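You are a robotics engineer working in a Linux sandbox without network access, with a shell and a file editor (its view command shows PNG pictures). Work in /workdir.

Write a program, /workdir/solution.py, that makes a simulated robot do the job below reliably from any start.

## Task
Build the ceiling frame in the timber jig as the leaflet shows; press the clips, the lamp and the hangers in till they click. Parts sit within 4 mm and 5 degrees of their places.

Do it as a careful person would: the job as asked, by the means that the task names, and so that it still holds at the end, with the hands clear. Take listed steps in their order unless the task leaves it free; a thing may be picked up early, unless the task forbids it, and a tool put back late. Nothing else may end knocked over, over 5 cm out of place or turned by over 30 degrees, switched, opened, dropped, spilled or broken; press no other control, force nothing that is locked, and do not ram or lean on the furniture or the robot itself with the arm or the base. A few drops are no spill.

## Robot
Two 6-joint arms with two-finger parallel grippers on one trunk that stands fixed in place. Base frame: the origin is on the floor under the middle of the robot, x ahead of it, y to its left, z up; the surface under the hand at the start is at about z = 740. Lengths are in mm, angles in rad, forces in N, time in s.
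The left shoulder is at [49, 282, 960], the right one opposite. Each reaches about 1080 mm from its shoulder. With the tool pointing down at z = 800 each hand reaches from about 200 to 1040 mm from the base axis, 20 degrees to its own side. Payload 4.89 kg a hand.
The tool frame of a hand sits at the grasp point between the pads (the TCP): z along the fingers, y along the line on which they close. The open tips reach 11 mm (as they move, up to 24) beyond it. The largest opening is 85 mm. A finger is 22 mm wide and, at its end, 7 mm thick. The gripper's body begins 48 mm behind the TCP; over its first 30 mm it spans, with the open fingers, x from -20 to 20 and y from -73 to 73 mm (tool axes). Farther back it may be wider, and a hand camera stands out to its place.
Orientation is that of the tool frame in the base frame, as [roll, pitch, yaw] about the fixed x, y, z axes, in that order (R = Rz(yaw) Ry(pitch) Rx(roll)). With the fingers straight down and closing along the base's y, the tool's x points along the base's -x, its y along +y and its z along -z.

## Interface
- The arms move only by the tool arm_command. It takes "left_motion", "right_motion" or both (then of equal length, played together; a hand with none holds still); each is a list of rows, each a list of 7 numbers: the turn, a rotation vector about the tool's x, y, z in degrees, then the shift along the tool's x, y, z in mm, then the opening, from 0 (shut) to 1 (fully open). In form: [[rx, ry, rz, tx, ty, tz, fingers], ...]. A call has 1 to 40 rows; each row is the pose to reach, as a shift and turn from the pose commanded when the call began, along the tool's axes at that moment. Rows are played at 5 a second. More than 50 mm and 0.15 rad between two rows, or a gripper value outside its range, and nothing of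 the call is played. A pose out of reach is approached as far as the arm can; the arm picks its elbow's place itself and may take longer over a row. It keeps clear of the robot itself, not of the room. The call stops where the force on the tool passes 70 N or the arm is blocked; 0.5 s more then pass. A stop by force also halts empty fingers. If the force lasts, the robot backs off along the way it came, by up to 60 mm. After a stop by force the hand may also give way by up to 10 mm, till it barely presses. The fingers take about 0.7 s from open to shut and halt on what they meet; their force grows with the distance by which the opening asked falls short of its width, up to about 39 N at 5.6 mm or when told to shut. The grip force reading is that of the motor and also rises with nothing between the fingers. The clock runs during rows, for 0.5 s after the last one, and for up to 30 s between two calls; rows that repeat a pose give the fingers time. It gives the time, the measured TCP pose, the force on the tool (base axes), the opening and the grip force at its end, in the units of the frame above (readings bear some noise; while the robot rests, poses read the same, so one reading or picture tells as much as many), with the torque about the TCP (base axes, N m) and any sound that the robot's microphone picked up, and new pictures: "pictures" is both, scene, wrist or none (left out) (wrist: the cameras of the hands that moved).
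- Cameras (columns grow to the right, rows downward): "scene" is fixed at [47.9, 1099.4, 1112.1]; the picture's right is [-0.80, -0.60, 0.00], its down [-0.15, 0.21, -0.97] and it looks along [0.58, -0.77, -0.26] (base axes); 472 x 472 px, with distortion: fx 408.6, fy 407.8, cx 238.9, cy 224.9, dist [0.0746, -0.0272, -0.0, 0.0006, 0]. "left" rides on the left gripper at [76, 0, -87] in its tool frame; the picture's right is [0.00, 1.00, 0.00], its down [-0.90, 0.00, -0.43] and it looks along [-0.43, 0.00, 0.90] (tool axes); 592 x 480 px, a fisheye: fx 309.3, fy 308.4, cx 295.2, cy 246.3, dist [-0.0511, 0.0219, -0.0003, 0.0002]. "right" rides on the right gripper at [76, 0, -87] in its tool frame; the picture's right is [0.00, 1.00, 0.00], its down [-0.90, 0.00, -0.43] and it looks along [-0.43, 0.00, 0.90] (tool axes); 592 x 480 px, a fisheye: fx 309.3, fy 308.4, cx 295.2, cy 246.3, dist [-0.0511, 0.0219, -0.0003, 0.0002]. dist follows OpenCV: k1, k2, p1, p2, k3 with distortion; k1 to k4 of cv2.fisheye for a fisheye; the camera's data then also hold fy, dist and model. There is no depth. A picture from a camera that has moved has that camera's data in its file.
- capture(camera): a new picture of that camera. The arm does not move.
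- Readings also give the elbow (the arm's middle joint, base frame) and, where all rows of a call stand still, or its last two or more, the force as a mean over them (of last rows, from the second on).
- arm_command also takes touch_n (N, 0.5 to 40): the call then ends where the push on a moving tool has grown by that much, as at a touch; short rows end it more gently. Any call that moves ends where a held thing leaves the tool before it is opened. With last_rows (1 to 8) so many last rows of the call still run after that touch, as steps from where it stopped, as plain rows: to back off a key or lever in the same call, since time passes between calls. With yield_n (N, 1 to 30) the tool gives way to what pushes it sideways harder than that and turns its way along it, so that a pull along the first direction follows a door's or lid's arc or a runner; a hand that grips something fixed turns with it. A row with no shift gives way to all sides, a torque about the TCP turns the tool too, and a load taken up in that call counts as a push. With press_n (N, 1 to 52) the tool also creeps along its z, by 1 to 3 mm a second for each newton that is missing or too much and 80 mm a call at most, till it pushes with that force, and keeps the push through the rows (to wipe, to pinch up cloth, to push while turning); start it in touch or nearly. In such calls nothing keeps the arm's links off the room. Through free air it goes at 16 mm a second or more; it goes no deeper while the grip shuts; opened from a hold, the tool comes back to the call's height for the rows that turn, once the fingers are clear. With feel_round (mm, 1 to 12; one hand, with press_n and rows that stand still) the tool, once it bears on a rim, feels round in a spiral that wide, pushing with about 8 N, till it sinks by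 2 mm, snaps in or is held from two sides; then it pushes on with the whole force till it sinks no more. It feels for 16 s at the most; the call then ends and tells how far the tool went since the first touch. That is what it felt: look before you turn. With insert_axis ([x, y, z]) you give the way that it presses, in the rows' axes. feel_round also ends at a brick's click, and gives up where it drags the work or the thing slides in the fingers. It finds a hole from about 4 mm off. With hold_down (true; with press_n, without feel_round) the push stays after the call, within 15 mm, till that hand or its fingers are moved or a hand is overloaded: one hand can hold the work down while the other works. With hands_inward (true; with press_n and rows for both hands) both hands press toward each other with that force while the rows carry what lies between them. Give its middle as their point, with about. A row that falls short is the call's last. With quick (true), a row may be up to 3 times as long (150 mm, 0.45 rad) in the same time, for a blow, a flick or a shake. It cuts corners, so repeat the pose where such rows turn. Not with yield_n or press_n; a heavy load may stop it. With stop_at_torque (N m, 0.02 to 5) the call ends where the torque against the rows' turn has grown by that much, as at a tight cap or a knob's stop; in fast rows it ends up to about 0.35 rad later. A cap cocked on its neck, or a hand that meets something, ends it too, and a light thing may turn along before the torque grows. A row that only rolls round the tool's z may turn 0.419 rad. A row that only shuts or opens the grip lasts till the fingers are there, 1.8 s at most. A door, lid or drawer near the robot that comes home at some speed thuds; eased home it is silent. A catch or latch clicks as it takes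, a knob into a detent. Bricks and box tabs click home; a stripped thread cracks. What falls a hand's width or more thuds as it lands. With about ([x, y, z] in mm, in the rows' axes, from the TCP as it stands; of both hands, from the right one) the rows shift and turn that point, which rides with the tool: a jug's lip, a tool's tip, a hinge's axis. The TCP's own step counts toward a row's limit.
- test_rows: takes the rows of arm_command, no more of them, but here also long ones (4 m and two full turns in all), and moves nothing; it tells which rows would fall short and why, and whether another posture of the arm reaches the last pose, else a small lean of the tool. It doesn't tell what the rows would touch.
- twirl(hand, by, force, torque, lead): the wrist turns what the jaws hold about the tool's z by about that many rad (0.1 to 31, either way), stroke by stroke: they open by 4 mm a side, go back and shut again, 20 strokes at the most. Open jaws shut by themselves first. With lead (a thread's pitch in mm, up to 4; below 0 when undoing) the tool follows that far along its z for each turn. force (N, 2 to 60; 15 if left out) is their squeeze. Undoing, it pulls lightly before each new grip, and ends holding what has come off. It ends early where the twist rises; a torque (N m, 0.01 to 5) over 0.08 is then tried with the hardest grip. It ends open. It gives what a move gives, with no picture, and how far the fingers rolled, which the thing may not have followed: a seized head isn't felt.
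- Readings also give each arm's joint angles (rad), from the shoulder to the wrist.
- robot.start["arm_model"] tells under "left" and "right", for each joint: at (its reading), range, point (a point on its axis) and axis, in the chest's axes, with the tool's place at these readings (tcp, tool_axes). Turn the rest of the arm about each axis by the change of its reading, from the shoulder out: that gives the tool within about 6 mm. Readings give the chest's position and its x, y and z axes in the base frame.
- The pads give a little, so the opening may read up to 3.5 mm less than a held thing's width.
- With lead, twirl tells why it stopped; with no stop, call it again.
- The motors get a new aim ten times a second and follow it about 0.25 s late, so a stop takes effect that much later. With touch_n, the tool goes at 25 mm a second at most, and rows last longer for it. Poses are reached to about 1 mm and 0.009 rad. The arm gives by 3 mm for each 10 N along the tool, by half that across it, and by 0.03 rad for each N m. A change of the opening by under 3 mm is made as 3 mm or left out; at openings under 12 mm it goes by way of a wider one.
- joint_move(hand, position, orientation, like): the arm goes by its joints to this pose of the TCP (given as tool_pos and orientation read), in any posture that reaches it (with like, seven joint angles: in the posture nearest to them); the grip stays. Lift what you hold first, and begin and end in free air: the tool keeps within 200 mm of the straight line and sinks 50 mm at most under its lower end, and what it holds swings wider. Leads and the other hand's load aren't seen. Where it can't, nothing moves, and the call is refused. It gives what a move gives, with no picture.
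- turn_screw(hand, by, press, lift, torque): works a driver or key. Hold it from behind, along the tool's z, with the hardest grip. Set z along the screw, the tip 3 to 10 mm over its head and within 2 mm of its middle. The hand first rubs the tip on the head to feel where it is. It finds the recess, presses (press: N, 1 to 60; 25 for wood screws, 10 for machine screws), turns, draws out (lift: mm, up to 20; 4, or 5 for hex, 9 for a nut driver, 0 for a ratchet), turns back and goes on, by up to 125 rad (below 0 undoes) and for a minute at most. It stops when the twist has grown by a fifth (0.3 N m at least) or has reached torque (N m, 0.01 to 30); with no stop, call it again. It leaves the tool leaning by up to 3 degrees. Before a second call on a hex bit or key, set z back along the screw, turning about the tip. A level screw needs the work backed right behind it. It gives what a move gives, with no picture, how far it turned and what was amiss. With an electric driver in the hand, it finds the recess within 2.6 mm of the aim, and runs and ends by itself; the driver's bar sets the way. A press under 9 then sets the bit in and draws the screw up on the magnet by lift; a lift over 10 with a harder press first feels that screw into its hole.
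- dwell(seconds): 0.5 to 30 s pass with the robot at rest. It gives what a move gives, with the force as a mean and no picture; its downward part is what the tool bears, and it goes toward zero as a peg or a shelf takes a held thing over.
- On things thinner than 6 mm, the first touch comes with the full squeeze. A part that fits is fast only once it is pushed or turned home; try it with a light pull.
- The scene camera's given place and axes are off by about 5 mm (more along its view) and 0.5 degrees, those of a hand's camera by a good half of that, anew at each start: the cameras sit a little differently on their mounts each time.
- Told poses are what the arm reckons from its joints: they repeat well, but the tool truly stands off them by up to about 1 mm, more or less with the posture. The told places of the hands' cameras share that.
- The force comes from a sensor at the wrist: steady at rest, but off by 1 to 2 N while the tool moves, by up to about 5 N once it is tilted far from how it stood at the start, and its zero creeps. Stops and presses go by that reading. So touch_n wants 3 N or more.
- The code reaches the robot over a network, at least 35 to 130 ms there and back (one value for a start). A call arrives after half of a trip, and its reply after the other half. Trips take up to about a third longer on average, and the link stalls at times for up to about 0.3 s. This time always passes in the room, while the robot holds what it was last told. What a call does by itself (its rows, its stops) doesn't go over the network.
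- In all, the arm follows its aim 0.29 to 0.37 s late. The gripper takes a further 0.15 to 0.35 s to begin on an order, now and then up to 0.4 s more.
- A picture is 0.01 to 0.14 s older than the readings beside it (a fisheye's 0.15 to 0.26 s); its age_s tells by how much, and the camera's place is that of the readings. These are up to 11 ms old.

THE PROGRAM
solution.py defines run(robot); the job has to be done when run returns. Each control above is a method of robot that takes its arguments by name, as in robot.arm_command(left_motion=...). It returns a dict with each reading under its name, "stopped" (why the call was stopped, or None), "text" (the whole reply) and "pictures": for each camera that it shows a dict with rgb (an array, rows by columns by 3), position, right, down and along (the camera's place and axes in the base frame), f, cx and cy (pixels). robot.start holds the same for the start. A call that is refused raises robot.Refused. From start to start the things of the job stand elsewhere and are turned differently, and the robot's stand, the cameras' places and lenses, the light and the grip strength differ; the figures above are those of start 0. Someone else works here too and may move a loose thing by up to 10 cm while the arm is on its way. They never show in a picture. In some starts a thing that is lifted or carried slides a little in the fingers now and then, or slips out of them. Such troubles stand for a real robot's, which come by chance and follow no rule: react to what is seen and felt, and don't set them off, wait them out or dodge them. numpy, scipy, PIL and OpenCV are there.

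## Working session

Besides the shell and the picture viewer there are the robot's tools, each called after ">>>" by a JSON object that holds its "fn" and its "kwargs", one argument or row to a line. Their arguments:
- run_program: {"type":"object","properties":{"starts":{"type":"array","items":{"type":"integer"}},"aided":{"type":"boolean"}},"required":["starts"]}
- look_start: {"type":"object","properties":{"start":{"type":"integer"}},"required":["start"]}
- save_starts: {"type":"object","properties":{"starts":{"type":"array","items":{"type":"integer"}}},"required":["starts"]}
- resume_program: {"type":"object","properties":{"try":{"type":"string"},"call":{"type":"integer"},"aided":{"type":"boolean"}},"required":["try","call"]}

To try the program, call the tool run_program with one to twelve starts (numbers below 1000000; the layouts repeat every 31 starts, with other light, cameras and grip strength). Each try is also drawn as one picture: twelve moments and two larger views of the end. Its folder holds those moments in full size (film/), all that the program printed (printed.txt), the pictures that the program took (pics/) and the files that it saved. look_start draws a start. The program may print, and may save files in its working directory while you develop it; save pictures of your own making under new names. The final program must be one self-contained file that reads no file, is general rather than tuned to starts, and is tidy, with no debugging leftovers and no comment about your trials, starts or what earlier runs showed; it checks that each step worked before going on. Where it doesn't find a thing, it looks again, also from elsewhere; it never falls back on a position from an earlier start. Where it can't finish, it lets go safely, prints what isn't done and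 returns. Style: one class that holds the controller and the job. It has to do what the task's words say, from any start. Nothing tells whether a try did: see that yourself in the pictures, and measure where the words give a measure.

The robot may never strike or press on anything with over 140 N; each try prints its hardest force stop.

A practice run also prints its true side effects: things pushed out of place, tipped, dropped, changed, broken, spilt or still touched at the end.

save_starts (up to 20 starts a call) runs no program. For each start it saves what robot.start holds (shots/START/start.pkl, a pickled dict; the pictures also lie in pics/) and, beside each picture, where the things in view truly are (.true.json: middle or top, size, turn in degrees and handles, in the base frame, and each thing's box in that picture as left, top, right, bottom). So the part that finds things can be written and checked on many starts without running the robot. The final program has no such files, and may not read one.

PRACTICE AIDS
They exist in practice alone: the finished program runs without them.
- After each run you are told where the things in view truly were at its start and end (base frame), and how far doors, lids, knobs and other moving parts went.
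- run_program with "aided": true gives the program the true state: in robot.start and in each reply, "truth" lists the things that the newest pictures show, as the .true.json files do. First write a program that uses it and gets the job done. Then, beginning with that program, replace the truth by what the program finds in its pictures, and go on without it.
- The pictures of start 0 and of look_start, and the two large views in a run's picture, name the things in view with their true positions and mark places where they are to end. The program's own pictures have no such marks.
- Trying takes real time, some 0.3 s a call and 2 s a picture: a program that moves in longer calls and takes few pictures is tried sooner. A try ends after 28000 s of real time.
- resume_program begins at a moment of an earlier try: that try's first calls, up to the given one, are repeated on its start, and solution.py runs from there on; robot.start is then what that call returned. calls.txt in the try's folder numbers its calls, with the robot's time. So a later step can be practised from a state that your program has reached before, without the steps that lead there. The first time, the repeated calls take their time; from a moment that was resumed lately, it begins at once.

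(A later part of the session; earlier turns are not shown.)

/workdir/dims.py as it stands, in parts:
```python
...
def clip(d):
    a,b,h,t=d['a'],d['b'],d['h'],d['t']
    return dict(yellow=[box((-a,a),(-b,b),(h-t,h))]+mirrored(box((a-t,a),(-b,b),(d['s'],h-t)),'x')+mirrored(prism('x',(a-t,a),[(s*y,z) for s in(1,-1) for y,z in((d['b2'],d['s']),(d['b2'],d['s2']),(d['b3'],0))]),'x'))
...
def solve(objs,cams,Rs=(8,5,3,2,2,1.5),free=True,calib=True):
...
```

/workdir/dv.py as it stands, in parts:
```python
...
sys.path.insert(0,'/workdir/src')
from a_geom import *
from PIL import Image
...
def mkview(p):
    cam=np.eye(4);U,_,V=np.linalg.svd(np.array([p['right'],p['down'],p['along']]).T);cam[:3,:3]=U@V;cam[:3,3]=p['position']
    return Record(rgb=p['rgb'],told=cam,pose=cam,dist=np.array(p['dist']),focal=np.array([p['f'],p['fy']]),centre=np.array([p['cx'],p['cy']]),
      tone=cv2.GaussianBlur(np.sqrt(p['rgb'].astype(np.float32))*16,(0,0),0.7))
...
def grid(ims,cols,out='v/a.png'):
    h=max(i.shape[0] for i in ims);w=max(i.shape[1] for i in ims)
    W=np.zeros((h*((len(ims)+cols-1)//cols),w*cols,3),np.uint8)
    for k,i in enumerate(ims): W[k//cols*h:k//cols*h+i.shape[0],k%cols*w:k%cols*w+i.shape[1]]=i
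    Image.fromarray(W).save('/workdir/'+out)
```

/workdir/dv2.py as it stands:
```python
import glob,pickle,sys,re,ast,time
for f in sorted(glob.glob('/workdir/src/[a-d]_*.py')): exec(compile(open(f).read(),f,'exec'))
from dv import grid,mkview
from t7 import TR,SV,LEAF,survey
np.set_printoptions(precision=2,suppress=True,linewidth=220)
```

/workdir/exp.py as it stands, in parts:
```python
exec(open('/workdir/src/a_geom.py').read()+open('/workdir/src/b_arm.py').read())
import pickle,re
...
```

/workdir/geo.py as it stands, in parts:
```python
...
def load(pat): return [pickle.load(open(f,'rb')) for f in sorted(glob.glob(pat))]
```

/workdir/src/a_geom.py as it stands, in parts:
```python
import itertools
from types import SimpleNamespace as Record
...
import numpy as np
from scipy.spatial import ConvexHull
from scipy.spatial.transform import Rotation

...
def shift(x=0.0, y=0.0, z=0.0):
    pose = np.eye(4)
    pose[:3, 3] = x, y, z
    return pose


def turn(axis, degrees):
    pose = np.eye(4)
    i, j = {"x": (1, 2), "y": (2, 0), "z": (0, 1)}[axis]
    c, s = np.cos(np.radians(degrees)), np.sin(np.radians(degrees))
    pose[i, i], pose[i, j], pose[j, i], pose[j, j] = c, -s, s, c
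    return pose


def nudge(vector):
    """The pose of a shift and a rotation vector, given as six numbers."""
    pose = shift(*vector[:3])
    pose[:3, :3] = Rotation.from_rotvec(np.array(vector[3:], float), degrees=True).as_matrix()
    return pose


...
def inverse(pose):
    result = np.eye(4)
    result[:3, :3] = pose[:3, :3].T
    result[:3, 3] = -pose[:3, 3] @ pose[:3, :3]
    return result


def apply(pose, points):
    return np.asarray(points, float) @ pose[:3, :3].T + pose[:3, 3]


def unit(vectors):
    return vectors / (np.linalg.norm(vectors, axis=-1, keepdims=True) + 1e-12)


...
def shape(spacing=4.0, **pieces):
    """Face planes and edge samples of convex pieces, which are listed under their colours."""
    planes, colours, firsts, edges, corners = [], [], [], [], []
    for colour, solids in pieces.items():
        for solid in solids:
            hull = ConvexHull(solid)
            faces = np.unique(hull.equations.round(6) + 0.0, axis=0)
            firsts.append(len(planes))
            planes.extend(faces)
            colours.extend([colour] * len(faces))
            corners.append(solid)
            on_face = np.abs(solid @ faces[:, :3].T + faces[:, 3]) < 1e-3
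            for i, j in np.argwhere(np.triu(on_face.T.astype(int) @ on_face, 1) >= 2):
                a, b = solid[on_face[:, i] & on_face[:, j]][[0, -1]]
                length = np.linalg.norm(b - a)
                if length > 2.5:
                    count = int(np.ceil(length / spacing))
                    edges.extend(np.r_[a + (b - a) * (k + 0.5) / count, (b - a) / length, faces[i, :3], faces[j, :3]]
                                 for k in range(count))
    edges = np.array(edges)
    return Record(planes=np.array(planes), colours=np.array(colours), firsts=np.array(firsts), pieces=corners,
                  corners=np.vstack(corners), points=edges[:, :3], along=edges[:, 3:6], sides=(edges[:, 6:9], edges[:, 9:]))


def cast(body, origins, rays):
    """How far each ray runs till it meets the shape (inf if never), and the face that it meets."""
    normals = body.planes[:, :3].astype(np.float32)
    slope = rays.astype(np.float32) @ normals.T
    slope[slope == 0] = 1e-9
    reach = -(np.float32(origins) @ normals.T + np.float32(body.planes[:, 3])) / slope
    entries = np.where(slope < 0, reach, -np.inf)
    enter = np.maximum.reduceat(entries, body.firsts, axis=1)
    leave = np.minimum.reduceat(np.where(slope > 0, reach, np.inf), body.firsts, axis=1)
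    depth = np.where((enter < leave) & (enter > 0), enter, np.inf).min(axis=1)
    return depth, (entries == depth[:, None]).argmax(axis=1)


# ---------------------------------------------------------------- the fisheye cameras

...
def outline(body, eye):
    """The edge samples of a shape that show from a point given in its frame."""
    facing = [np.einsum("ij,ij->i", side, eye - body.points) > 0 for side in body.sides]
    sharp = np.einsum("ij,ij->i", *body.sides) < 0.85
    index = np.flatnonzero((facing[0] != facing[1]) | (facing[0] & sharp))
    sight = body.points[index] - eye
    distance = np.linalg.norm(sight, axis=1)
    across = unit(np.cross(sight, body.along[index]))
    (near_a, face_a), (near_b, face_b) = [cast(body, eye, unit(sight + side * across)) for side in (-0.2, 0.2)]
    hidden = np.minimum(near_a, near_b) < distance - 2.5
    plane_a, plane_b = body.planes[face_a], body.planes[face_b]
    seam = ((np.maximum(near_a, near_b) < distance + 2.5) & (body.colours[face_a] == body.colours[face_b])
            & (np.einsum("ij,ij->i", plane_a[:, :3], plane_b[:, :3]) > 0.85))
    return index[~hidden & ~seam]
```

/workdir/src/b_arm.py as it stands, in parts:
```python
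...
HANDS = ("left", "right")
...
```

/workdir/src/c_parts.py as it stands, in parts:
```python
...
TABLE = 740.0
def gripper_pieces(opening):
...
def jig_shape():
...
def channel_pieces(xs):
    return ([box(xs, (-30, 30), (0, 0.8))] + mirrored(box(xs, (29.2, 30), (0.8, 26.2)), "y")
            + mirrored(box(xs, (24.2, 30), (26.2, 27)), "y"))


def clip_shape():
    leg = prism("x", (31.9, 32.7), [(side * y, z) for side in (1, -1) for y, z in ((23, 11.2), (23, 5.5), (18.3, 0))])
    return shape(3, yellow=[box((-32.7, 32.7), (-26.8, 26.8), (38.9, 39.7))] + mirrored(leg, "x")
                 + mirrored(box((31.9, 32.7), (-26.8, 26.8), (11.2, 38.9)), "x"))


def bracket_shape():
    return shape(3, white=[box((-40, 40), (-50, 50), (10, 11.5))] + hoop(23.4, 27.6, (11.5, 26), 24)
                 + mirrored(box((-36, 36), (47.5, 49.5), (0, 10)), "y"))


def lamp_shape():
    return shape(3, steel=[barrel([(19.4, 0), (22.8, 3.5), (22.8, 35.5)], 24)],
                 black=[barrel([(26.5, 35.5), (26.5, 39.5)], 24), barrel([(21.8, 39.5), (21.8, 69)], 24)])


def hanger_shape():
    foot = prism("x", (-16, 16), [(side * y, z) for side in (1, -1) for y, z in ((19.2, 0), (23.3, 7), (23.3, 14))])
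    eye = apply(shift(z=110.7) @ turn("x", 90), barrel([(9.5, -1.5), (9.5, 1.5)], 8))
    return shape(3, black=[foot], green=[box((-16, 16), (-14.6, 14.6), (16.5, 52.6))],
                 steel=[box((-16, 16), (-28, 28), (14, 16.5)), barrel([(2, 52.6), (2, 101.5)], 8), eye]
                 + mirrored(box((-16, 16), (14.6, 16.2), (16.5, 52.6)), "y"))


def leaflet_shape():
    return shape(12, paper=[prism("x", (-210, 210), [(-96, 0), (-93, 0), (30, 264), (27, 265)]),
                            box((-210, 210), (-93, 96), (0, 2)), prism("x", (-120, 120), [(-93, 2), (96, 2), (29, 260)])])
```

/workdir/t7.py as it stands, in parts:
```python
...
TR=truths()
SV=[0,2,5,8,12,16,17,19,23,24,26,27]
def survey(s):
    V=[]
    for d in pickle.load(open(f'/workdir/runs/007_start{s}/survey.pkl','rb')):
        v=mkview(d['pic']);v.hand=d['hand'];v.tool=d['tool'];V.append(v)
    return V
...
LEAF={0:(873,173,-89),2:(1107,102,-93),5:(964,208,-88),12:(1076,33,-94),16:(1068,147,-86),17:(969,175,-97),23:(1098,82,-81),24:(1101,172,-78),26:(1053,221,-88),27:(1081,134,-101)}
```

```bash
cd /workdir; python - <<'E'
s=open('src/a_geom.py').read()
i=s.index('# ---------------------------------------------------------------- the fisheye cameras')
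s=s[:i].rstrip()+'\n'
s=s.replace("from scipy.spatial import ConvexHull\n","from scipy import ndimage\nfrom scipy.spatial import ConvexHull, cKDTree\n")
open('old_geom.py','w').write(open('src/a_geom.py').read())
open('src/a_geom.py','w').write(s)
for f in ('dv.py',): 
    t=open(f).read().replace("from a_geom import *","from old_geom import *");open(f,'w').write(t)
t=open('exp.py').read().replace("/workdir/src/a_geom.py","/workdir/old_geom.py");open('exp.py','w').write(t)
E
cat >> src/c_parts.py <<'E'


AS_BUILT, UPSIDE_DOWN, ON_SIDE, ON_END = np.eye(4), turn("x", 180), turn("x", 90), turn("y", 90)


def kind(name, body, rests, count=1):
    """A sort of thing. Its rests are the ways in which it can lie on the table, the usual one first."""
    middle = (body.corners.min(axis=0) + body.corners.max(axis=0)) / 2
    rests = [rest @ shift(*-middle) for rest in rests]
    rests = [shift(z=TABLE - apply(rest, body.corners)[:, 2].min()) @ rest for rest in rests]
    return Record(name=name, body=body, middle=middle, rests=rests, count=count,
                  radius=np.linalg.norm(body.corners - middle, axis=1).max())


JIG = kind("jig", jig_shape(), [AS_BUILT])
LEAFLET = kind("leaflet", leaflet_shape(), [AS_BUILT])
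LONG = kind("long channel", shape(5, steel=channel_pieces((-140, 140))), [AS_BUILT, UPSIDE_DOWN, ON_SIDE], 2)
BLUE = kind("blue-ended channel", shape(4, steel=channel_pieces((-100, 100)),
                                        blue=channel_pieces((-120, -100)) + channel_pieces((100, 120))),
            [AS_BUILT, UPSIDE_DOWN, ON_SIDE], 2)
CLIP = kind("cross clip", clip_shape(), [AS_BUILT, UPSIDE_DOWN, ON_SIDE, ON_END], 4)
BRACKET = kind("lamp bracket", bracket_shape(), [AS_BUILT, UPSIDE_DOWN])
LAMP = kind("spot lamp", lamp_shape(), [turn("y", 83), turn("y", 99), AS_BUILT, UPSIDE_DOWN])
HANGER = kind("ceiling hanger", hanger_shape(), [ON_END, AS_BUILT, turn("x", 104), turn("x", 72)], 2)
E
cat > src/d_vision.py <<'E'


# ---------------------------------------------------------------- pictures

COLOURS = {  # bounds of warmth, greenness and brightness
    "yellow": ((0.55, 9), (0.22, 0.9), (40, 300)), "blue": ((-9, -0.3), (-1, 0.4), (35, 300)),
    "green": ((-1, 0.3), (0.4, 9), (30, 300)), "steel": ((-0.15, 0.08), (-0.07, 0.07), (62, 300)),
    "white": ((-0.15, 0.13), (-0.07, 0.08), (160, 300)), "black": ((-0.3, 0.2), (-0.15, 0.15), (-50, 68)),
    "wood": ((0.24, 0.75), (0.02, 0.22), (50, 300)), "paper": ((-0.03, 0.2), (-0.03, 0.1), (95, 300))}
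SHADES = list(COLOURS) + [""]
TABLE_HUE = np.array([0.40, -0.08])
CELL = 4.0


def hues(rgb):
    """Warmth and greenness of each pixel."""
    red, green, blue = np.log(cv2.GaussianBlur(np.float32(rgb), (0, 0), 0.8) + 4).transpose(2, 0, 1)
    return np.dstack([red - blue, 2 * green - red - blue])


def colour_cast(rgb):
    """A camera's cast, taken from the brown of the table top."""
    hue = hues(rgb)[(rgb.mean(axis=2) > 60) & (rgb.mean(axis=2) < 150)] - TABLE_HUE
    offset = np.zeros(2)
    for _ in range(12):
        weights = np.exp(-(((hue - offset) / (0.1, 0.04)) ** 2).sum(axis=1))
        offset = weights @ hue / (weights.sum() + 1e-9)
    return offset


def project(view, points):
    """Pixels of points given in the fisheye camera's frame."""
    radius = np.hypot(points[..., 0], points[..., 1]) + 1e-9
    angle = np.arctan2(radius, points[..., 2])
    scale = angle * np.polyval(np.r_[view.dist[::-1], 1.0], angle * angle) / radius
    return points[..., :2] * scale[..., None] * view.focal + view.centre


def sample(image, pixels):
    pixels = np.float32(pixels)
    return cv2.remap(image, pixels[..., 0], pixels[..., 1], cv2.INTER_LINEAR)


def eye(view):
    return view.told @ nudge(view.camera.mount)


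def footprint(view, pieces, pose):
    """The pixels that convex pieces cover."""
    mask = np.zeros(view.tone.shape[:2], np.uint8)
    for piece in pieces:
        corners = apply(inverse(eye(view)) @ pose, piece)
        points = (corners[:, None] + corners).reshape(-1, 3) / 2
        if (points[:, 2] > 1).any():
            cv2.fillConvexPoly(mask, cv2.convexHull(np.int32(project(view, points[points[:, 2] > 1]))), 1)
    return mask


def make_view(picture, camera, tool, opening):
    """A wrist picture with its colours sorted and with a mask of what the gripper leaves free."""
    rgb = picture["rgb"]
    told = shift(*picture["position"])
    told[:3, :3] = Rotation.from_matrix(np.array([picture[axis] for axis in ("right", "down", "along")]).T).as_matrix()
    view = Record(camera=camera, told=told, tool=tool, dist=np.array(picture["dist"]),
                  focal=np.array([picture["f"], picture["fy"]]), centre=np.array([picture["cx"], picture["cy"]]),
                  tone=cv2.GaussianBlur(16 * np.sqrt(np.float32(rgb)), (0, 0), 0.7))
    features = np.dstack([hues(rgb) - np.float32(camera.cast), (view.tone ** 2).mean(axis=2) / 256])
    softness = np.float32([0.06, 0.05, 24])
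    view.shades = np.zeros(rgb.shape[:2] + (len(SHADES),), np.float32)
    for k, bounds in enumerate(COLOURS.values()):
        low, high = np.float32(bounds).T
        view.shades[..., k] = np.clip(0.5 + np.minimum(features - low, high - features) / softness, 0, 1).min(axis=2)
    rows, columns = np.indices(rgb.shape[:2])
    blind = footprint(view, gripper_pieces(opening), tool) | (np.hypot(columns - view.centre[0], rows - view.centre[1]) > 325)
    view.free = np.float32(cv2.erode(1 - blind, np.ones((13, 13)), borderValue=0))
    return view


# ---------------------------------------------------------------- fitting shapes to pictures

def centre(thing):
    return apply(thing.pose, thing.kind.middle)


def outline(body, point):
    """The edge samples of a shape that show from a point in its frame, the way across them and the colours beside."""
    facing = [np.einsum("ij,ij->i", side, point - body.points) > 0 for side in body.sides]
    sharp = np.einsum("ij,ij->i", *body.sides) < 0.85
    index = np.flatnonzero((facing[0] != facing[1]) | (facing[0] & sharp))
    sight = body.points[index] - point
    distance = np.linalg.norm(sight, axis=1)
    across = unit(np.cross(sight, body.along[index]))
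    depth, face = np.array([cast(body, point, unit(sight + side * across)) for side in (-0.2, 0.2)]).transpose(1, 0, 2)
    face = face.astype(int)
    colours = np.where(np.isinf(depth), "", body.colours[face])
    flush = (body.planes[face[0], :3] * body.planes[face[1], :3]).sum(axis=1) > 0.85
    seam = (depth.max(axis=0) < distance + 2.5) & (colours[0] == colours[1]) & flush
    shown = (depth.min(axis=0) > distance - 2.5) & ~seam
    shades = (colours[..., None] == np.array(SHADES)).argmax(axis=2).T
    return index[shown], across[shown], shades[shown]


def edges(thing, view, others):
    """Where the edges of a thing should show, and by how many pixels they move per mm. None if they are out of sight."""
    camera, body = eye(view), thing.kind.body
    index, across, shades = outline(body, apply(inverse(thing.pose), camera[:3, 3]))
    to_camera = inverse(camera) @ thing.pose
    points = apply(to_camera, body.points[index])
    pixels = project(view, points)
    shown = sample(view.free, pixels[None])[0] > 0.99 if len(index) else np.zeros(0, bool)
    distance = np.linalg.norm(points, axis=1)
    for other in others:
        middle = apply(inverse(camera), centre(other))
        near = shown & (np.linalg.norm(np.cross(unit(points), middle), axis=1) < other.kind.radius)
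        if other is not thing and near.any():
            frame = inverse(other.pose) @ camera
            shown[near] = cast(other.kind.body, frame[:3, 3], unit(points[near]) @ frame[:3, :3].T)[0] > distance[near] - 3
    if shown.sum() < 8:
        return None
    points, pixels = points[shown], pixels[shown]
    flow = np.stack([project(view, points + 0.1 * step) - pixels for step in np.eye(3)], axis=2) / 0.1
    tangent, sideways = [np.einsum("ijk,ik->ij", flow, way[shown] @ to_camera[:3, :3].T) for way in (body.along[index], across)]
    normals = unit(tangent[:, ::-1] * (1, -1))
    normals *= np.sign((normals * sideways).sum(axis=1))[:, None]
    return Record(view=view, points=apply(camera, points), pixels=pixels, normals=normals, shades=shades[shown],
                  gain=np.einsum("ij,ijk->ik", normals, flow) @ camera[:3, :3].T, share=shown.mean())


def slopes(seen, frame):
    """Pixels by which the edges move for each of the six numbers of a nudge in this frame."""
    gain = seen.gain @ frame[:3, :3]
    return np.c_[gain, np.radians(np.cross(apply(inverse(frame), seen.points), gain))]


def profiles(seen, offsets):
    """Contrast across each edge at these pixel offsets, and the share of the colours due on its two sides."""
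    def line(aside):
        return seen.pixels[:, None] + (offsets + aside)[:, None] * seen.normals[:, None]
    contrast = np.linalg.norm(sample(seen.view.tone, line(0.75)) - sample(seen.view.tone, line(-0.75)), axis=2)
    sides = [np.take_along_axis(sample(seen.view.shades, line(aside)), seen.shades[:, None], axis=2) for aside in (-2, 2)]
    return contrast, sides[0], sides[1]


def matches(seen, window):
    """The offset of the likeliest true edge near each drawn one, and whether there is any."""
    offsets = np.arange(-window - 0.2, window + 0.3, 0.2)
    contrast = profiles(seen, offsets)[0]
    peaks = (contrast[:, 1:-1] >= contrast[:, :-2]) & (contrast[:, 1:-1] >= contrast[:, 2:])
    strength = peaks * contrast[:, 1:-1] * np.exp(-(offsets[1:-1] / window) ** 2)
    return offsets[1:-1][strength.argmax(axis=1)], strength.max(axis=1) > 7


def moved(pose, frame, step):
    return frame @ nudge(step) @ inverse(frame) @ pose


def sightings(thing, views, others):
    return [seen for seen in (edges(thing, view, others) for view in views) if seen]


def search(thing, views, others, frame, spread):
    """Try poses within the spread about the present one and keep that at which edges and colours agree best."""
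    found = sightings(thing, views, others)
    if not found:
        return
    motion = np.vstack([slopes(seen, frame) for seen in found]) * spread
    reach = int(np.clip(np.percentile(np.abs(motion).sum(axis=1), 90), 3, 80))
    response = []
    for seen in found:
        contrast, before, after = profiles(seen, np.arange(-reach, reach + 0.1, 0.5))
        step = (before - after) @ (1, -1)
        response.append(np.tanh(contrast / 35) + 0.7 * step * (seen.shades[:, :1] != seen.shades[:, 1:]))
    keep = np.unique(np.linspace(0, len(motion) - 1, 700).astype(int))
    response, motion = np.vstack(response)[keep], motion[keep]
    response = np.pad(response - response.mean(axis=1, keepdims=True), ((0, 0), (1, 1)))
    chance = np.random.default_rng(0).uniform(-1, 1, (4, 1500, 6)) * (np.asarray(spread) > 0)
    best = np.zeros((1, 6))
    for width, steps in zip((1, 0.35, 0.15, 0.06), chance):
        trials = np.vstack([best, best[np.arange(len(steps)) % len(best)] + width * steps])
        smooth = ndimage.gaussian_filter1d(response, max(0.5, 0.15 * width * reach), axis=1)
        columns = np.clip(2 * (trials @ motion.T + reach) + 1.5, 0, response.shape[1] - 1).astype(int)
        scores = smooth[np.arange(len(motion)), columns].mean(axis=1) - 0.01 * (trials ** 2).sum(axis=1)
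        best = trials[np.argsort(-scores)[:int(30 * width)]]
    thing.pose = moved(thing.pose, frame, best[0] * spread)


def robust_step(design, misses, prior, pull=0.0):
    """Least squares that discounts outliers; prior holds the spread of each unknown, pull its expected value."""
    step = np.zeros(design.shape[1])
    for width in (1.5, 1.0, 0.7, 0.5, 0.5):
        weighted = design.T / (1 + ((misses - design @ step) / width) ** 2)
        step = np.linalg.solve(weighted @ design + np.diag(prior ** -2.0), weighted @ misses + pull * prior ** -2.0)
    return step


def fit(thing, views, others, spread, frame=None):
    """Move a thing, within a spread of mm and degrees in this frame, till it lies as the pictures show it."""
    frame = shift(*centre(thing)) if frame is None else frame
    spread = np.array(spread, float)
    for scale in (1.0, 0.35):
        search(thing, views, others, frame, spread * scale)
    for window in (2.5, 1.8):
        rows = [(slopes(seen, frame), *matches(seen, window)) for seen in sightings(thing, views, others)]
        if rows:
            design, misses, good = (np.concatenate(column) for column in zip(*rows))
            thing.pose = moved(thing.pose, frame, robust_step(design[good], misses[good], 0.1 * spread + 1e-5))
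    return agreement(thing, views, others)


def agreement(thing, views, others):
    """How well the pictures bear out a pose: the share of edges met, of colours met, and of the thing in sight."""
    found = sightings(thing, views, others)
    if not found:
        return Record(edges=0.0, colours=0.0, share=0.0, score=0.0)
    met, due, shades = [], [], []
    for seen in found:
        misses, good = matches(seen, 2.0)
        met.append(good & (np.abs(misses) < 1.1))
        _, before, after = profiles(seen, np.zeros(1))
        due.append(np.c_[before[:, 0, 0], after[:, 0, 1]])
        shades.append(seen.shades)
    due, shades = np.vstack(due), np.vstack(shades)
    groups = [due[shades == k] for k in range(len(COLOURS)) if (shades == k).any()]
    colours = np.average([group.mean() for group in groups], weights=[len(group) ** 0.5 for group in groups])
    met = np.concatenate(met).mean()
    return Record(edges=met, colours=colours, share=max(seen.share for seen in found), score=np.sqrt(met * colours))


def best_views(thing, views, count=3):
    """The views that show a thing nearest and least hidden."""
    def worth(view):
        points = apply(inverse(eye(view)) @ thing.pose, thing.kind.body.points[::7])
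        return sample(view.free, project(view, points)[None]).mean() ** 2 / np.linalg.norm(points, axis=1).mean()
    return sorted(views, key=worth, reverse=True)[:count]


def calibrate(things, views):
    """Solve for how the cameras sit on their mounts together with the places of the things."""
    cameras = list({id(view.camera): view.camera for view in views}.values())
    for window in (4.0, 3.0, 2.0, 1.8):
        design, misses = [], []
        for k, thing in enumerate(things):
            for seen in sightings(thing, best_views(thing, views, 8), things):
                offsets, good = matches(seen, window)
                rows = np.zeros((len(offsets), len(cameras) + len(things), 6))
                rows[:, [camera is seen.view.camera for camera in cameras].index(True)] = -slopes(seen, eye(seen.view))
                rows[:, len(cameras) + k] = slopes(seen, shift(*centre(thing)))
                design.append(rows[good].reshape(-1, rows[0].size))
                misses.append(offsets[good])
        prior = np.r_[np.tile([0.6] * 3 + [0.06] * 3, len(cameras)), np.tile([1, 1, 1e-5, 1e-5, 1e-5, 1], len(things))]
        pull = np.r_[-np.concatenate([camera.mount for camera in cameras]), np.zeros(6 * len(things))]
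        steps = robust_step(np.vstack(design), np.concatenate(misses), prior, pull).reshape(-1, 6)
        for camera, step in zip(cameras, steps):
            camera.mount = camera.mount + step
        for thing, step in zip(things, steps[len(cameras):]):
            thing.pose = moved(thing.pose, shift(*centre(thing)), step)


# ---------------------------------------------------------------- finding things on the table

def plan_view(views, low, high, known=()):
    """A function that gives the colours of a level plane over the table, blended from all views."""
    ground = np.stack(np.meshgrid(*[np.arange(a, b, CELL) for a, b in zip(low, high)], indexing="ij"), axis=2)
    sources = []
    for view in views:
        fresh = 1 - np.any([footprint(view, thing.kind.body.pieces, thing.pose) for thing in known], axis=0)
        sources.append(np.dstack([view.shades[..., :-1] * np.float32(fresh * view.free)[..., None], view.free]))

    @functools.cache
    def layer(level):
        points = np.dstack([ground, np.full(ground.shape[:2], TABLE + 2 * CELL * level)])
        total = np.zeros(ground.shape[:2] + (len(SHADES),), np.float32)
        for view, source in zip(views, sources):
            local = apply(inverse(eye(view)), points)
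            nearness = (400 / np.linalg.norm(local, axis=2)) ** 6
            total += sample(source, project(view, local)) * np.float32(nearness)[..., None]
        return np.ascontiguousarray((total / (total[..., -1:] + 1e-3)).transpose(2, 0, 1))
    return Record(ground=ground, layer=layer)


def stencil(sort, rest):
    """Weighted probes (x, y, level, colour, weight) for the look of a thing from above and for the ground around it."""
    corners = apply(rest, sort.body.corners)
    pitch = max(3.0, sort.radius / 18)
    axes = [np.arange(-a, a + 0.1, pitch) for a in np.abs(corners[:, :2]).max(axis=0) + 14]
    spots = np.stack(np.meshgrid(*axes), axis=2).reshape(-1, 2)
    depth, face = cast(sort.body, apply(inverse(rest), np.c_[spots, np.full(len(spots), TABLE + 400)]),
                       np.tile(-rest[2, :3], (len(spots), 1)))
    colours = np.where(np.isinf(depth), "", sort.body.colours[face])
    levels = np.round(np.clip(400 - depth, 0, None) / (2 * CELL))
    probes = []
    for colour in sorted(set(colours) - {""}):
        gap = cKDTree(spots[colours == colour]).query(spots)[0]
        inside, around = (gap == 0) & (levels < 16), (gap > 3) & (gap < max(13, 1.5 * pitch)) & (levels < 16)
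        for chosen, weight in ((inside, 1.0), (around, -0.8)):
            index = np.random.default_rng(0).permutation(np.flatnonzero(chosen))[:70]
            probes += [(*spots[i], levels[i], SHADES.index(colour), weight * inside.sum() ** 0.3 / len(index)) for i in index]
    probes = np.array(probes)
    return probes / np.r_[1, 1, 1, 1, probes[:, 4].clip(0).sum()]


def candidates(sort, rest, plan, count):
    """The likeliest poses of a thing that lies this way."""
    probes, margin = stencil(sort, rest), int(sort.radius / CELL) + 8
    rows, columns = plan.ground.shape[:2]
    planes = {(level, shade): np.pad(plan.layer(level)[int(shade)], margin) for level, shade in set(map(tuple, probes[:, 2:4]))}
    yaws = np.arange(0, 360, 7.5)
    scores = np.zeros((len(yaws), rows, columns), np.float32)
    for score, yaw in zip(scores, yaws):
        cells = np.round(probes[:, :2] @ turn("z", yaw)[:2, :2].T / CELL).astype(int) + margin
        for (i, j), (level, shade, weight) in zip(cells, probes[:, 2:]):
            score += np.float32(weight) * planes[level, shade][i:i + rows, j:j + columns]
    best, poses = scores.max(axis=0), []
    while len(poses) < count and best.max() > 0.15:
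        i, j = np.unravel_index(best.argmax(), best.shape)
        poses.append((best[i, j], shift(*plan.ground[i, j]) @ turn("z", yaws[scores[:, i, j].argmax()]) @ rest))
        best[np.linalg.norm(plan.ground - plan.ground[i, j], axis=2) < 45] = 0
    return poses
E
sed -i 's/^import itertools/import functools\nimport itertools/' src/a_geom.py
cat >> dv2.py <<'E'
def views_of(s):
    S=pickle.load(open(f'/workdir/runs/007_start{s}/survey.pkl','rb'))
    cams={d['hand']:Record(mount=np.zeros(6),cast=colour_cast(d['pic']['rgb'])) for d in S[:2]}
    V=[]
    for d in S: v=make_view(d['pic'],cams[d['hand']],d['tool'],d['w']);v.rgb=d['pic']['rgb'];V.append(v)
    return V,cams
def draw(v,things,scale=1,others=None,size=None,gam=.8):
    im=cv2.resize((255*np.clip((v.tone/255.)**2,0,1)**gam).astype(np.uint8),None,fx=scale,fy=scale,interpolation=cv2.INTER_CUBIC);c=None
    for t in things:
        e=edges(t,v,things if others is None else others)
        if e:
            uv=(e.pixels+.5)*scale-.5
            if c is None: c=((uv.min(0)+uv.max(0))/2).astype(int)
            for u in uv: cv2.circle(im,tuple(np.round(u*16).astype(int).tolist()),10 if scale<1.5 else 16,(255,0,0),-1,cv2.LINE_AA,4)
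    if size:
        c=(np.array(im.shape[1::-1])//2 if c is None else c)+size;im=np.pad(im,((size,size),(size,size),(0,0)));im=im[c[1]-size//2:c[1]+size//2,c[0]-size//2:c[0]+size//2]
    return np.rot90(im,2).copy()
PAL=np.array([(255,220,0),(0,60,255),(0,255,0),(110,130,150),(145,125,105),(255,0,255),(150,80,0),(0,90,60),(0,0,0)])
def shades(v): return np.rot90(np.clip(v.shades@PAL*(.3+.7*v.free[...,None]),0,255).astype(np.uint8),2)
E
cat > t10.py <<'E'
from dv2 import *
ims=[]
for s in SV:
    V,c=views_of(s);print(s,[c[h].cast for h in HANDS],np.std([colour_cast(v.rgb) for v in V[::2]],axis=0))
    if s in (2,24,8): ims+=[shades(V[k]) for k in (4,5,7)]
grid(ims,3)
E
python t10.py
```

```text
0 [array([0.02, 0.03]), array([0.01, 0.01])] [0. 0.]
2 [array([-0.05,  0.02]), array([-0.02,  0.  ])] [0. 0.]
5 [array([-0.06,  0.  ]), array([-0.03,  0.05])] [0. 0.]
8 [array([0.04, 0.01]), array([0.04, 0.01])] [0. 0.]
12 [array([0.04, 0.02]), array([0.01, 0.03])] [0. 0.]
16 [array([0.03, 0.03]), array([0.08, 0.  ])] [0. 0.]
17 [array([0.09, 0.02]), array([0.07, 0.03])] [0. 0.]
19 [array([ 0.09, -0.02]), array([0.04, 0.01])] [0. 0.]
23 [array([-0.02,  0.01]), array([0.04, 0.01])] [0. 0.]
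24 [array([ 0.13, -0.03]), array([0.04, 0.02])] [0. 0.]
26 [array([ 0.12, -0.01]), array([0.11, 0.04])] [0. 0.]
27 [array([0.09, 0.01]), array([0.07, 0.02])] [0. 0.]
```

View /workdir/v/a.png

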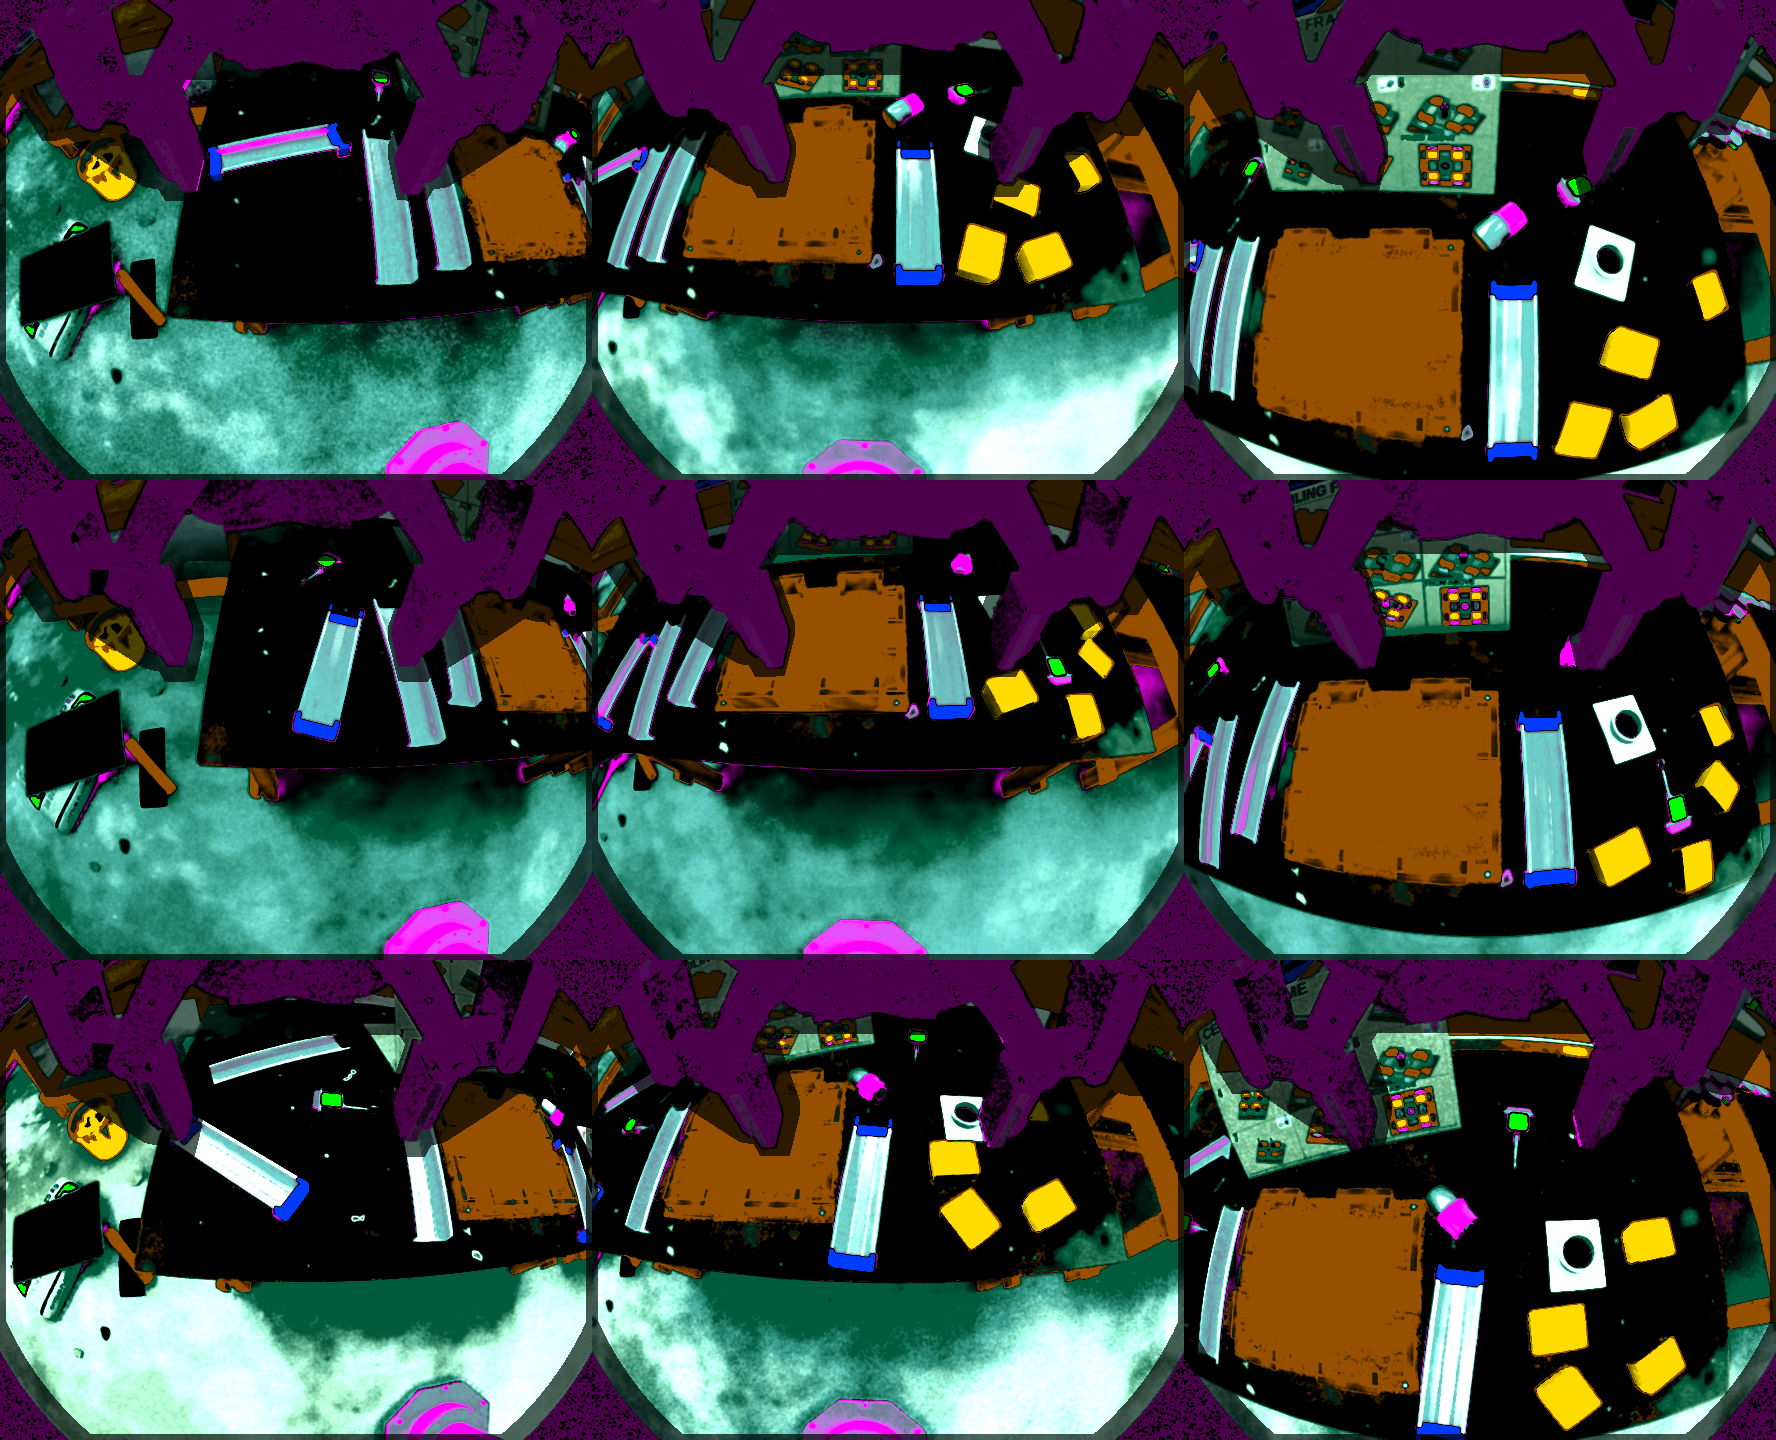

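```bash
cd /workdir; python - <<'E'
s=open('src/d_vision.py').read()
s=s.replace('''(95, 300))}''','''(95, 300)),
    "table": ((0.17, 0.7), (-0.2, 0.0), (45, 300))}''')
s+='''

def table_top(plan):
    """The outline of the table: the hull of the largest brown patch."""
    labels, _ = ndimage.label(ndimage.binary_opening(plan.layer(0)[SHADES.index("table")] > 0.6, iterations=2))
    patch = plan.ground[labels == np.bincount(labels[labels > 0]).argmax()]
    return ConvexHull(cv2.boxPoints(cv2.minAreaRect(np.float32(patch)))).equations


def beyond(top, points):
    """How far points lie outside the table's outline."""
    return (np.asarray(points)[..., :2] @ top[:, :2].T + top[:, 2]).max(axis=-1)


def distances(thing, points):
    """A lower bound of the distance from each point to a thing; negative inside."""
    body = thing.kind.body
    heights = np.float32(apply(inverse(thing.pose), points)) @ np.float32(body.planes[:, :3].T) + np.float32(body.planes[:, 3])
    return np.maximum.reduceat(heights, body.firsts, axis=-1).min(axis=-1)


def overlaps(thing, other):
    """Whether much of a thing lies within the bounds of another."""
    points, corners = apply(inverse(other.pose) @ thing.pose, thing.kind.body.points), other.kind.body.corners
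    return ((points > corners.min(axis=0) - 3) & (points < corners.max(axis=0) + 3)).all(axis=1).mean() > 0.3


def find(sort, count, rests, plan, top, views, known):
    """Up to so many things of a sort that lie on the table and are not known yet."""
    guesses = [guess for rest in rests for guess in candidates(sort, rest, plan, top, count + 1)]
    fitted = []
    for _, pose in sorted(guesses, key=lambda guess: -guess[0])[:count + len(rests) + 1]:
        thing = Record(kind=sort, pose=pose)
        if not any(overlaps(thing, other) for other in known):
            swing = min(np.degrees(14 / sort.radius), 25)
            fitted.append((fit(thing, best_views(thing, views), known, (12, 12, 0, 0, 0, swing)).score, thing))
    found = []
    for score, thing in sorted(fitted, key=lambda pair: -pair[0]):
        thing.score=score
        if score > 0.0 and not any(overlaps(thing, other) for other in list(known) + found):
            found.append(thing)
    return found
'''
s=s.replace("def candidates(sort, rest, plan, count):","def candidates(sort, rest, plan, top, count):").replace("best, poses = scores.max(axis=0), []","best, poses = scores.max(axis=0) * (beyond(top, plan.ground) < 0), []")
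s=s.replace('''fresh = 1 - np.any([footprint(view, thing.kind.body.pieces, thing.pose) for thing in known], axis=0)''','''fresh = 1 - np.any([footprint(view, thing.kind.body.pieces, thing.pose) for thing in known], axis=0)''')
open('src/d_vision.py','w').write(s)
E
sed -i 's/(0,90,60),(0,0,0)/(0,90,60),(30,0,0),(0,0,0)/' dv2.py
cat > t11.py <<'E'
from dv2 import *
for s in map(int,sys.argv[1:]):
    t0=time.time();V,c=views_of(s);plan=plan_view(V,(250,-800),(1500,1000));top=table_top(plan);print('==',s,top[:,2],top[0,:2],'%.1f'%(time.time()-t0));known=[]
    for K in (JIG,LEAFLET,BLUE,CLIP,BRACKET,HANGER,LAMP,LONG):
        t0=time.time();F=find(K,K.count,K.rests[:1],plan,top,V,known);known+=F[:K.count];o=[]
        for t in F:
            tr=[(c,y) for n,c,y,_ in TR[s] if n==K.name]+([(np.array(LEAF[s]),LEAF[s][2])] if K is LEAFLET and s in LEAF else [])
            p=centre(t);yaw=np.degrees(np.arctan2(t.pose[1,0],t.pose[0,0]))
            if tr: c,y=min(tr,key=lambda a:np.linalg.norm(a[0][:2]-p[:2]));o.append('%.2f(%.0f,%.0f'%(t.score,*(p[:2]-c[:2]))+(',%.1f)'%((yaw-y+90)%180-90) if K not in(LAMP,HANGER) else ')'))
            else: o.append('%.2f[%.0f,%.0f,%.1f]'%(t.score,*p[:2],yaw))
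        print(' ',K.name[:9],'%.1fs'%(time.time()-t0),*o)
E
python t11.py 0 2
```

```text
== 0 [  366.  -552.  -748. -1070.] [-1. -0.] 1.7
  jig 1.2s 0.83[582,98,179.7]
  leaflet 0.8s 0.63(-3,-3,-0.1) 0.36(99,171,-74.1)
  blue-ende 0.7s 0.75(-27,-175,44.6) 0.75(260,-3,-27.8) 0.62(-1,-1,-0.1)
  cross cli 0.7s 0.88(-2,-1,-0.5) 0.86(-2,-2,0.4) 0.78(-2,-1,0.3) 0.65(-2,-1,0.9)
  lamp brac 0.5s 0.79(-1,-2,0.2)
  ceiling h 0.7s 0.23(-23,-188)
  spot lamp 0.6s 0.38(-361,743)
  long chan 0.3s
== 2 [ -552. -1262.   570.  -744.] [-0. -1.] 1.8
  jig 1.2s 0.67[786,98,-0.3]
  leaflet 0.8s 0.62(3,-5,-0.3)
  blue-ende 0.7s 0.66(-112,-175,73.3) 0.60(-92,-275,73.8)
  cross cli 0.8s 0.79(-1,-2,-0.2) 0.77(1,-2,0.0) 0.76(0,-1,-0.1) 0.74(-0,-2,-0.1) 0.07(405,-40,51.5)
  lamp brac 0.6s 0.66(347,193,-71.7) 0.62(-1,-2,0.0)
  ceiling h 0.7s 0.26(-70,152)
  spot lamp 0.6s
  long chan 0.3s
```

```bash
cd /workdir; cat > t12.py <<'E'
from dv2 import *
s=0;V,c=views_of(s);plan=plan_view(V,(250,-800),(1500,1000));top=table_top(plan)
for K in (BLUE,HANGER,LAMP):
    print(K.name,[(round(float(a),2),p[:2,3]) for a,p in candidates(K,K.rests[0],plan,top,4)])
    st=stencil(K,K.rests[0]);print([(SHADES[int(k)],st[(st[:,3]==k),4].clip(0).sum(),st[(st[:,3]==k),4].clip(None,0).sum(),set(st[st[:,3]==k,2])) for k in set(st[:,3])])
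grid([np.rot90(np.clip(plan.layer(l).transpose(1,2,0)@PAL,0,255).astype(np.uint8),2) for l in (0,4)],2)
E
python t12.py
```

```text
blue-ended channel [(0.62, array([626., 580.])), (0.57, array([594., 420.])), (0.56, array([890., 596.])), (0.56, array([542., 416.]))]
[('steel', np.float64(1.0000000000000002), np.float64(-0.8), {np.float64(0.0), np.float64(3.0)})]
ceiling hanger [(0.4, array([ 817.59, -343.84])), (0.37, array([ 790. , -364.1])), (0.37, array([ 765.9, -344. ])), (0.3, array([ 797.84, -312.41]))]
[('steel', np.float64(0.3480199660209505), np.float64(-0.27841597281676034), {np.float64(0.0), np.float64(2.0), np.float64(3.0), np.float64(4.0)}), ('black', np.float64(0.6519800339790496), np.float64(-0.5215840271832397), {np.float64(0.0), np.float64(2.0), np.float64(4.0)})]
spot lamp [(0.6, array([ 786.  , -293.76])), (0.33, array([468.24, 412.  ])), (0.32, array([336.92, -32.86])), (0.31, array([882.83, 499.15]))]
[('steel', np.float64(0.49918918200292184), np.float64(-0.3993513456023375), {np.float64(0.0), np.float64(3.0), np.float64(4.0), np.float64(5.0), np.float64(6.0)}), ('black', np.float64(0.500810817997078), np.float64(-0.4006486543976624), {np.float64(0.0), np.float64(2.0), np.float64(3.0), np.float64(4.0), np.float64(5.0), np.float64(6.0), np.float64(7.0)})]
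```

```bash
cd /workdir; python - <<'E'
s=open('src/a_geom.py').read()
s=s.replace('''    depth = np.where((enter < leave) & (enter > 0), enter, np.inf).min(axis=1)
    return depth, (entries == depth[:, None]).argmax(axis=1)''','''    depths = np.where((enter < leave) & (enter > 0), enter, np.inf)
    return depths.min(axis=1), np.where(body.owners == depths.argmin(axis=1)[:, None], entries, -np.inf).argmax(axis=1)''')
s=s.replace('''    return Record(planes=np.array(planes), colours=np.array(colours), firsts=np.array(firsts), pieces=corners,
                  corners=np.vstack(corners), points=edges[:, :3], along=edges[:, 3:6], sides=(edges[:, 6:9], edges[:, 9:]))''','''    return Record(planes=np.array(planes), colours=np.array(colours), firsts=np.array(firsts), pieces=corners,
                  owners=np.searchsorted(firsts, range(len(planes)), "right") - 1, corners=np.vstack(corners),
                  points=edges[:, :3], along=edges[:, 3:6], sides=(edges[:, 6:9], edges[:, 9:]))''')
open('src/a_geom.py','w').write(s)
s=open('src/d_vision.py').read()
s=s.replace('''    colours = np.average([group.mean() for group in groups], weights=[len(group) ** 0.5 for group in groups])''','''    colours = np.exp(np.average([np.log(group.mean() + 0.02) for group in groups], weights=[len(group) ** 0.5 for group in groups]))''')
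open('src/d_vision.py','w').write(s)
E
python t11.py 0 2 5 8 > o1 & python t11.py 12 16 17 19 > o2; wait; cat o1 o2
```

```text
== 0 [  366.  -552.  -748. -1070.] [-1. -0.] 1.9
  jig 2.0s 0.84[582,98,179.7]
  leaflet 0.9s 0.63(-3,-3,-0.1) 0.37(99,171,-74.1)
  blue-ende 1.3s 0.85(-2,-1,0.2) 0.74(-1,-1,0.2) 0.35(-88,-177,44.7)
  cross cli 1.3s 0.89(-2,-1,-0.5) 0.87(-2,-2,0.4) 0.79(-2,-1,0.3) 0.66(-2,-1,0.9)
  lamp brac 0.8s 0.80(-1,-2,0.2)
  ceiling h 1.6s 0.50(-3,-0) 0.49(-3,-1)
  spot lamp 0.9s 0.57(-2,-2) 0.23(-361,743)
  long chan 1.0s 0.83(-2,-1,-0.8) 0.77(-2,-1,-0.3)
== 2 [ -552. -1262.   570.  -744.] [-0. -1.] 1.8
  jig 2.3s 0.68[786,98,-0.3]
  leaflet 1.4s 0.63(3,-5,-0.3)
  blue-ende 1.6s 0.85(0,-1,-0.3) 0.66(-0,-5,-0.4) 0.29(-37,-276,74.0)
  cross cli 1.1s 0.80(-1,-2,-0.2) 0.78(1,-2,0.0) 0.77(0,-1,-0.1) 0.76(-0,-2,-0.1) 0.10(405,-40,51.5)
  lamp brac 0.8s 0.67(347,193,-71.7) 0.63(-1,-2,0.0)
  ceiling h 1.4s 0.37(-4,-4) 0.37(-6,-3)
  spot lamp 0.7s 0.51(-0,-2)
  long chan 0.9s 0.70(3,2,-0.6) 0.63(-0,-2,-0.1)
== 5 [  418.  -496.  -800. -1118.] [-1. -0.] 2.0
  jig 1.9s 0.75[631,150,-179.9]
  leaflet 1.3s 0.73(-3,-0,0.1) 0.31(-508,181,87.2)
  blue-ende 1.4s 0.78(-2,5,-0.1) 0.78(-5,1,-0.2) 0.35(-59,-187,52.5)
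  cross cli 1.3s 0.83(-2,4,-0.4) 0.83(-2,4,-0.6) 0.80(-3,5,-0.1) 0.75(-4,4,-0.5) 0.19(185,-252,-12.4)
  lamp brac 0.9s 0.73(-3,5,-0.1)
  ceiling h 1.4s 0.50(-5,0) 0.44(-4,-0)
  spot lamp 0.9s 0.56(-2,5) 0.24(-190,656)
  long chan 0.7s 0.75(-4,1,-0.5) 0.73(-4,1,0.4)
== 8 [ -600.57 -1316.42   619.36  -704.65] [-0. -1.] 2.2
  jig 2.2s 0.74[835,52,179.8]
  leaflet 1.4s 0.33[1114,195,4.1] 0.23[846,665,-113.0]
  blue-ende 1.1s 0.91(1,2,-0.4) 0.64(-2,-4,-0.6) 0.33(47,-117,18.9)
  cross cli 1.0s 0.83(-2,-3,0.2) 0.73(-1,-4,-0.4) 0.72(-3,-3,0.0) 0.43(-10,-10,-90.0)
  lamp brac 1.0s 0.59(-3,-4,-0.6) 0.39(292,185,5.1)
  ceiling h 1.3s 0.54(-4,-4) 0.36(3,0)
  spot lamp 0.7s 0.49(1,1) 0.06(248,-60)
  long chan 0.7s 0.84(1,2,-0.1) 0.75(1,2,-0.2)
== 12 [ -604. -1222.   522.  -700.] [-0. -1.] 1.8
  jig 1.9s 0.70[739,52,0.2]
  leaflet 1.3s 0.61(4,4,0.3)
  blue-ende 1.4s 0.79(3,2,0.2) 0.71(1,-2,0.2) 0.31(-134,-269,-7.7)
  cross cli 1.2s 0.81(0,-2,0.8) 0.80(1,-4,0.1) 0.79(-0,-2,0.3) 0.76(1,-3,-0.2) 0.17(471,-9,88.8)
  lamp brac 0.9s 0.70(1,-3,-0.5) 0.13(393,196,22.8)
  ceiling h 1.4s 0.46(1,-4) 0.45(2,2)
  spot lamp 0.7s 0.61(-0,-4)
  long chan 1.0s 0.73(3,2,0.3) 0.72(4,2,0.4)
== 16 [  563.49  -509.92  -798.67 -1269.64] [-1.   -0.01] 1.8
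  jig 1.7s 0.76[779,150,0.0]
  leaflet 1.0s 0.61(-2,4,-0.2)
  blue-ende 1.0s 0.93(1,-3,-0.1) 0.76(-6,1,-0.1) 0.36(-113,-185,-4.6)
  cross cli 1.0s 0.85(0,-2,-0.6) 0.83(0,-2,-0.5) 0.82(-0,-2,-0.2) 0.79(-1,-2,-0.6) 0.15(476,-108,42.9)
  lamp brac 0.9s 0.74(-0,-4,0.1) 0.64(301,199,-58.0)
  ceiling h 1.4s 0.40(-0,-3) 0.37(-4,-0)
  spot lamp 0.9s 0.63(0,-4)
  long chan 0.9s 0.79(-5,1,0.4) 0.72(-5,0,-0.4)
== 17 [ -500. -1170.   470.  -800.] [-0. -1.] 2.1
  jig 2.0s 0.75[685,149,0.2]
  leaflet 1.4s 0.37(67,-87,-78.1) 0.31(69,131,-89.7)
  blue-ende 1.1s 0.83(-1,-0,-0.5) 0.78(-2,-2,-0.4) 0.35(-98,-280,45.8)
  cross cli 1.1s 0.84(-2,-2,0.2) 0.79(-2,-2,0.5) 0.78(-1,-2,0.5) 0.77(-3,-2,0.2) 0.17(388,-151,-82.0)
  lamp brac 0.9s 0.73(-2,-2,-0.2)
  ceiling h 1.4s 0.57(-2,-1) 0.54(-0,-1)
  spot lamp 0.9s 0.61(-1,-1) 0.29(-139,885)
  long chan 0.8s 0.75(-1,-1,0.3) 0.72(-1,-1,-0.1)
== 19 [  566.  -616.  -696. -1270.] [-1. -0.] 2.1
  jig 1.7s 0.80[784,46,-0.1]
  leaflet 1.0s 0.33[1128,125,-134.4]
  blue-ende 1.4s 0.78(-2,-3,0.1) 0.78(-1,-5,-0.5) 0.31(94,-183,-15.8)
  cross cli 1.3s 0.79(-1,-5,-0.8) 0.79(-1,-4,-0.1) 0.76(-2,-5,-0.3) 0.74(-2,-5,-0.5) 0.08(353,-79,7.3)
  lamp brac 0.8s 0.75(-1,-6,-0.2)
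  ceiling h 1.4s 0.44(-2,-4)
  spot lamp 0.8s 0.45(-0,-6)
  long chan 0.8s 0.74(-2,-3,-0.1) 0.69(-1,-3,0.2)
```

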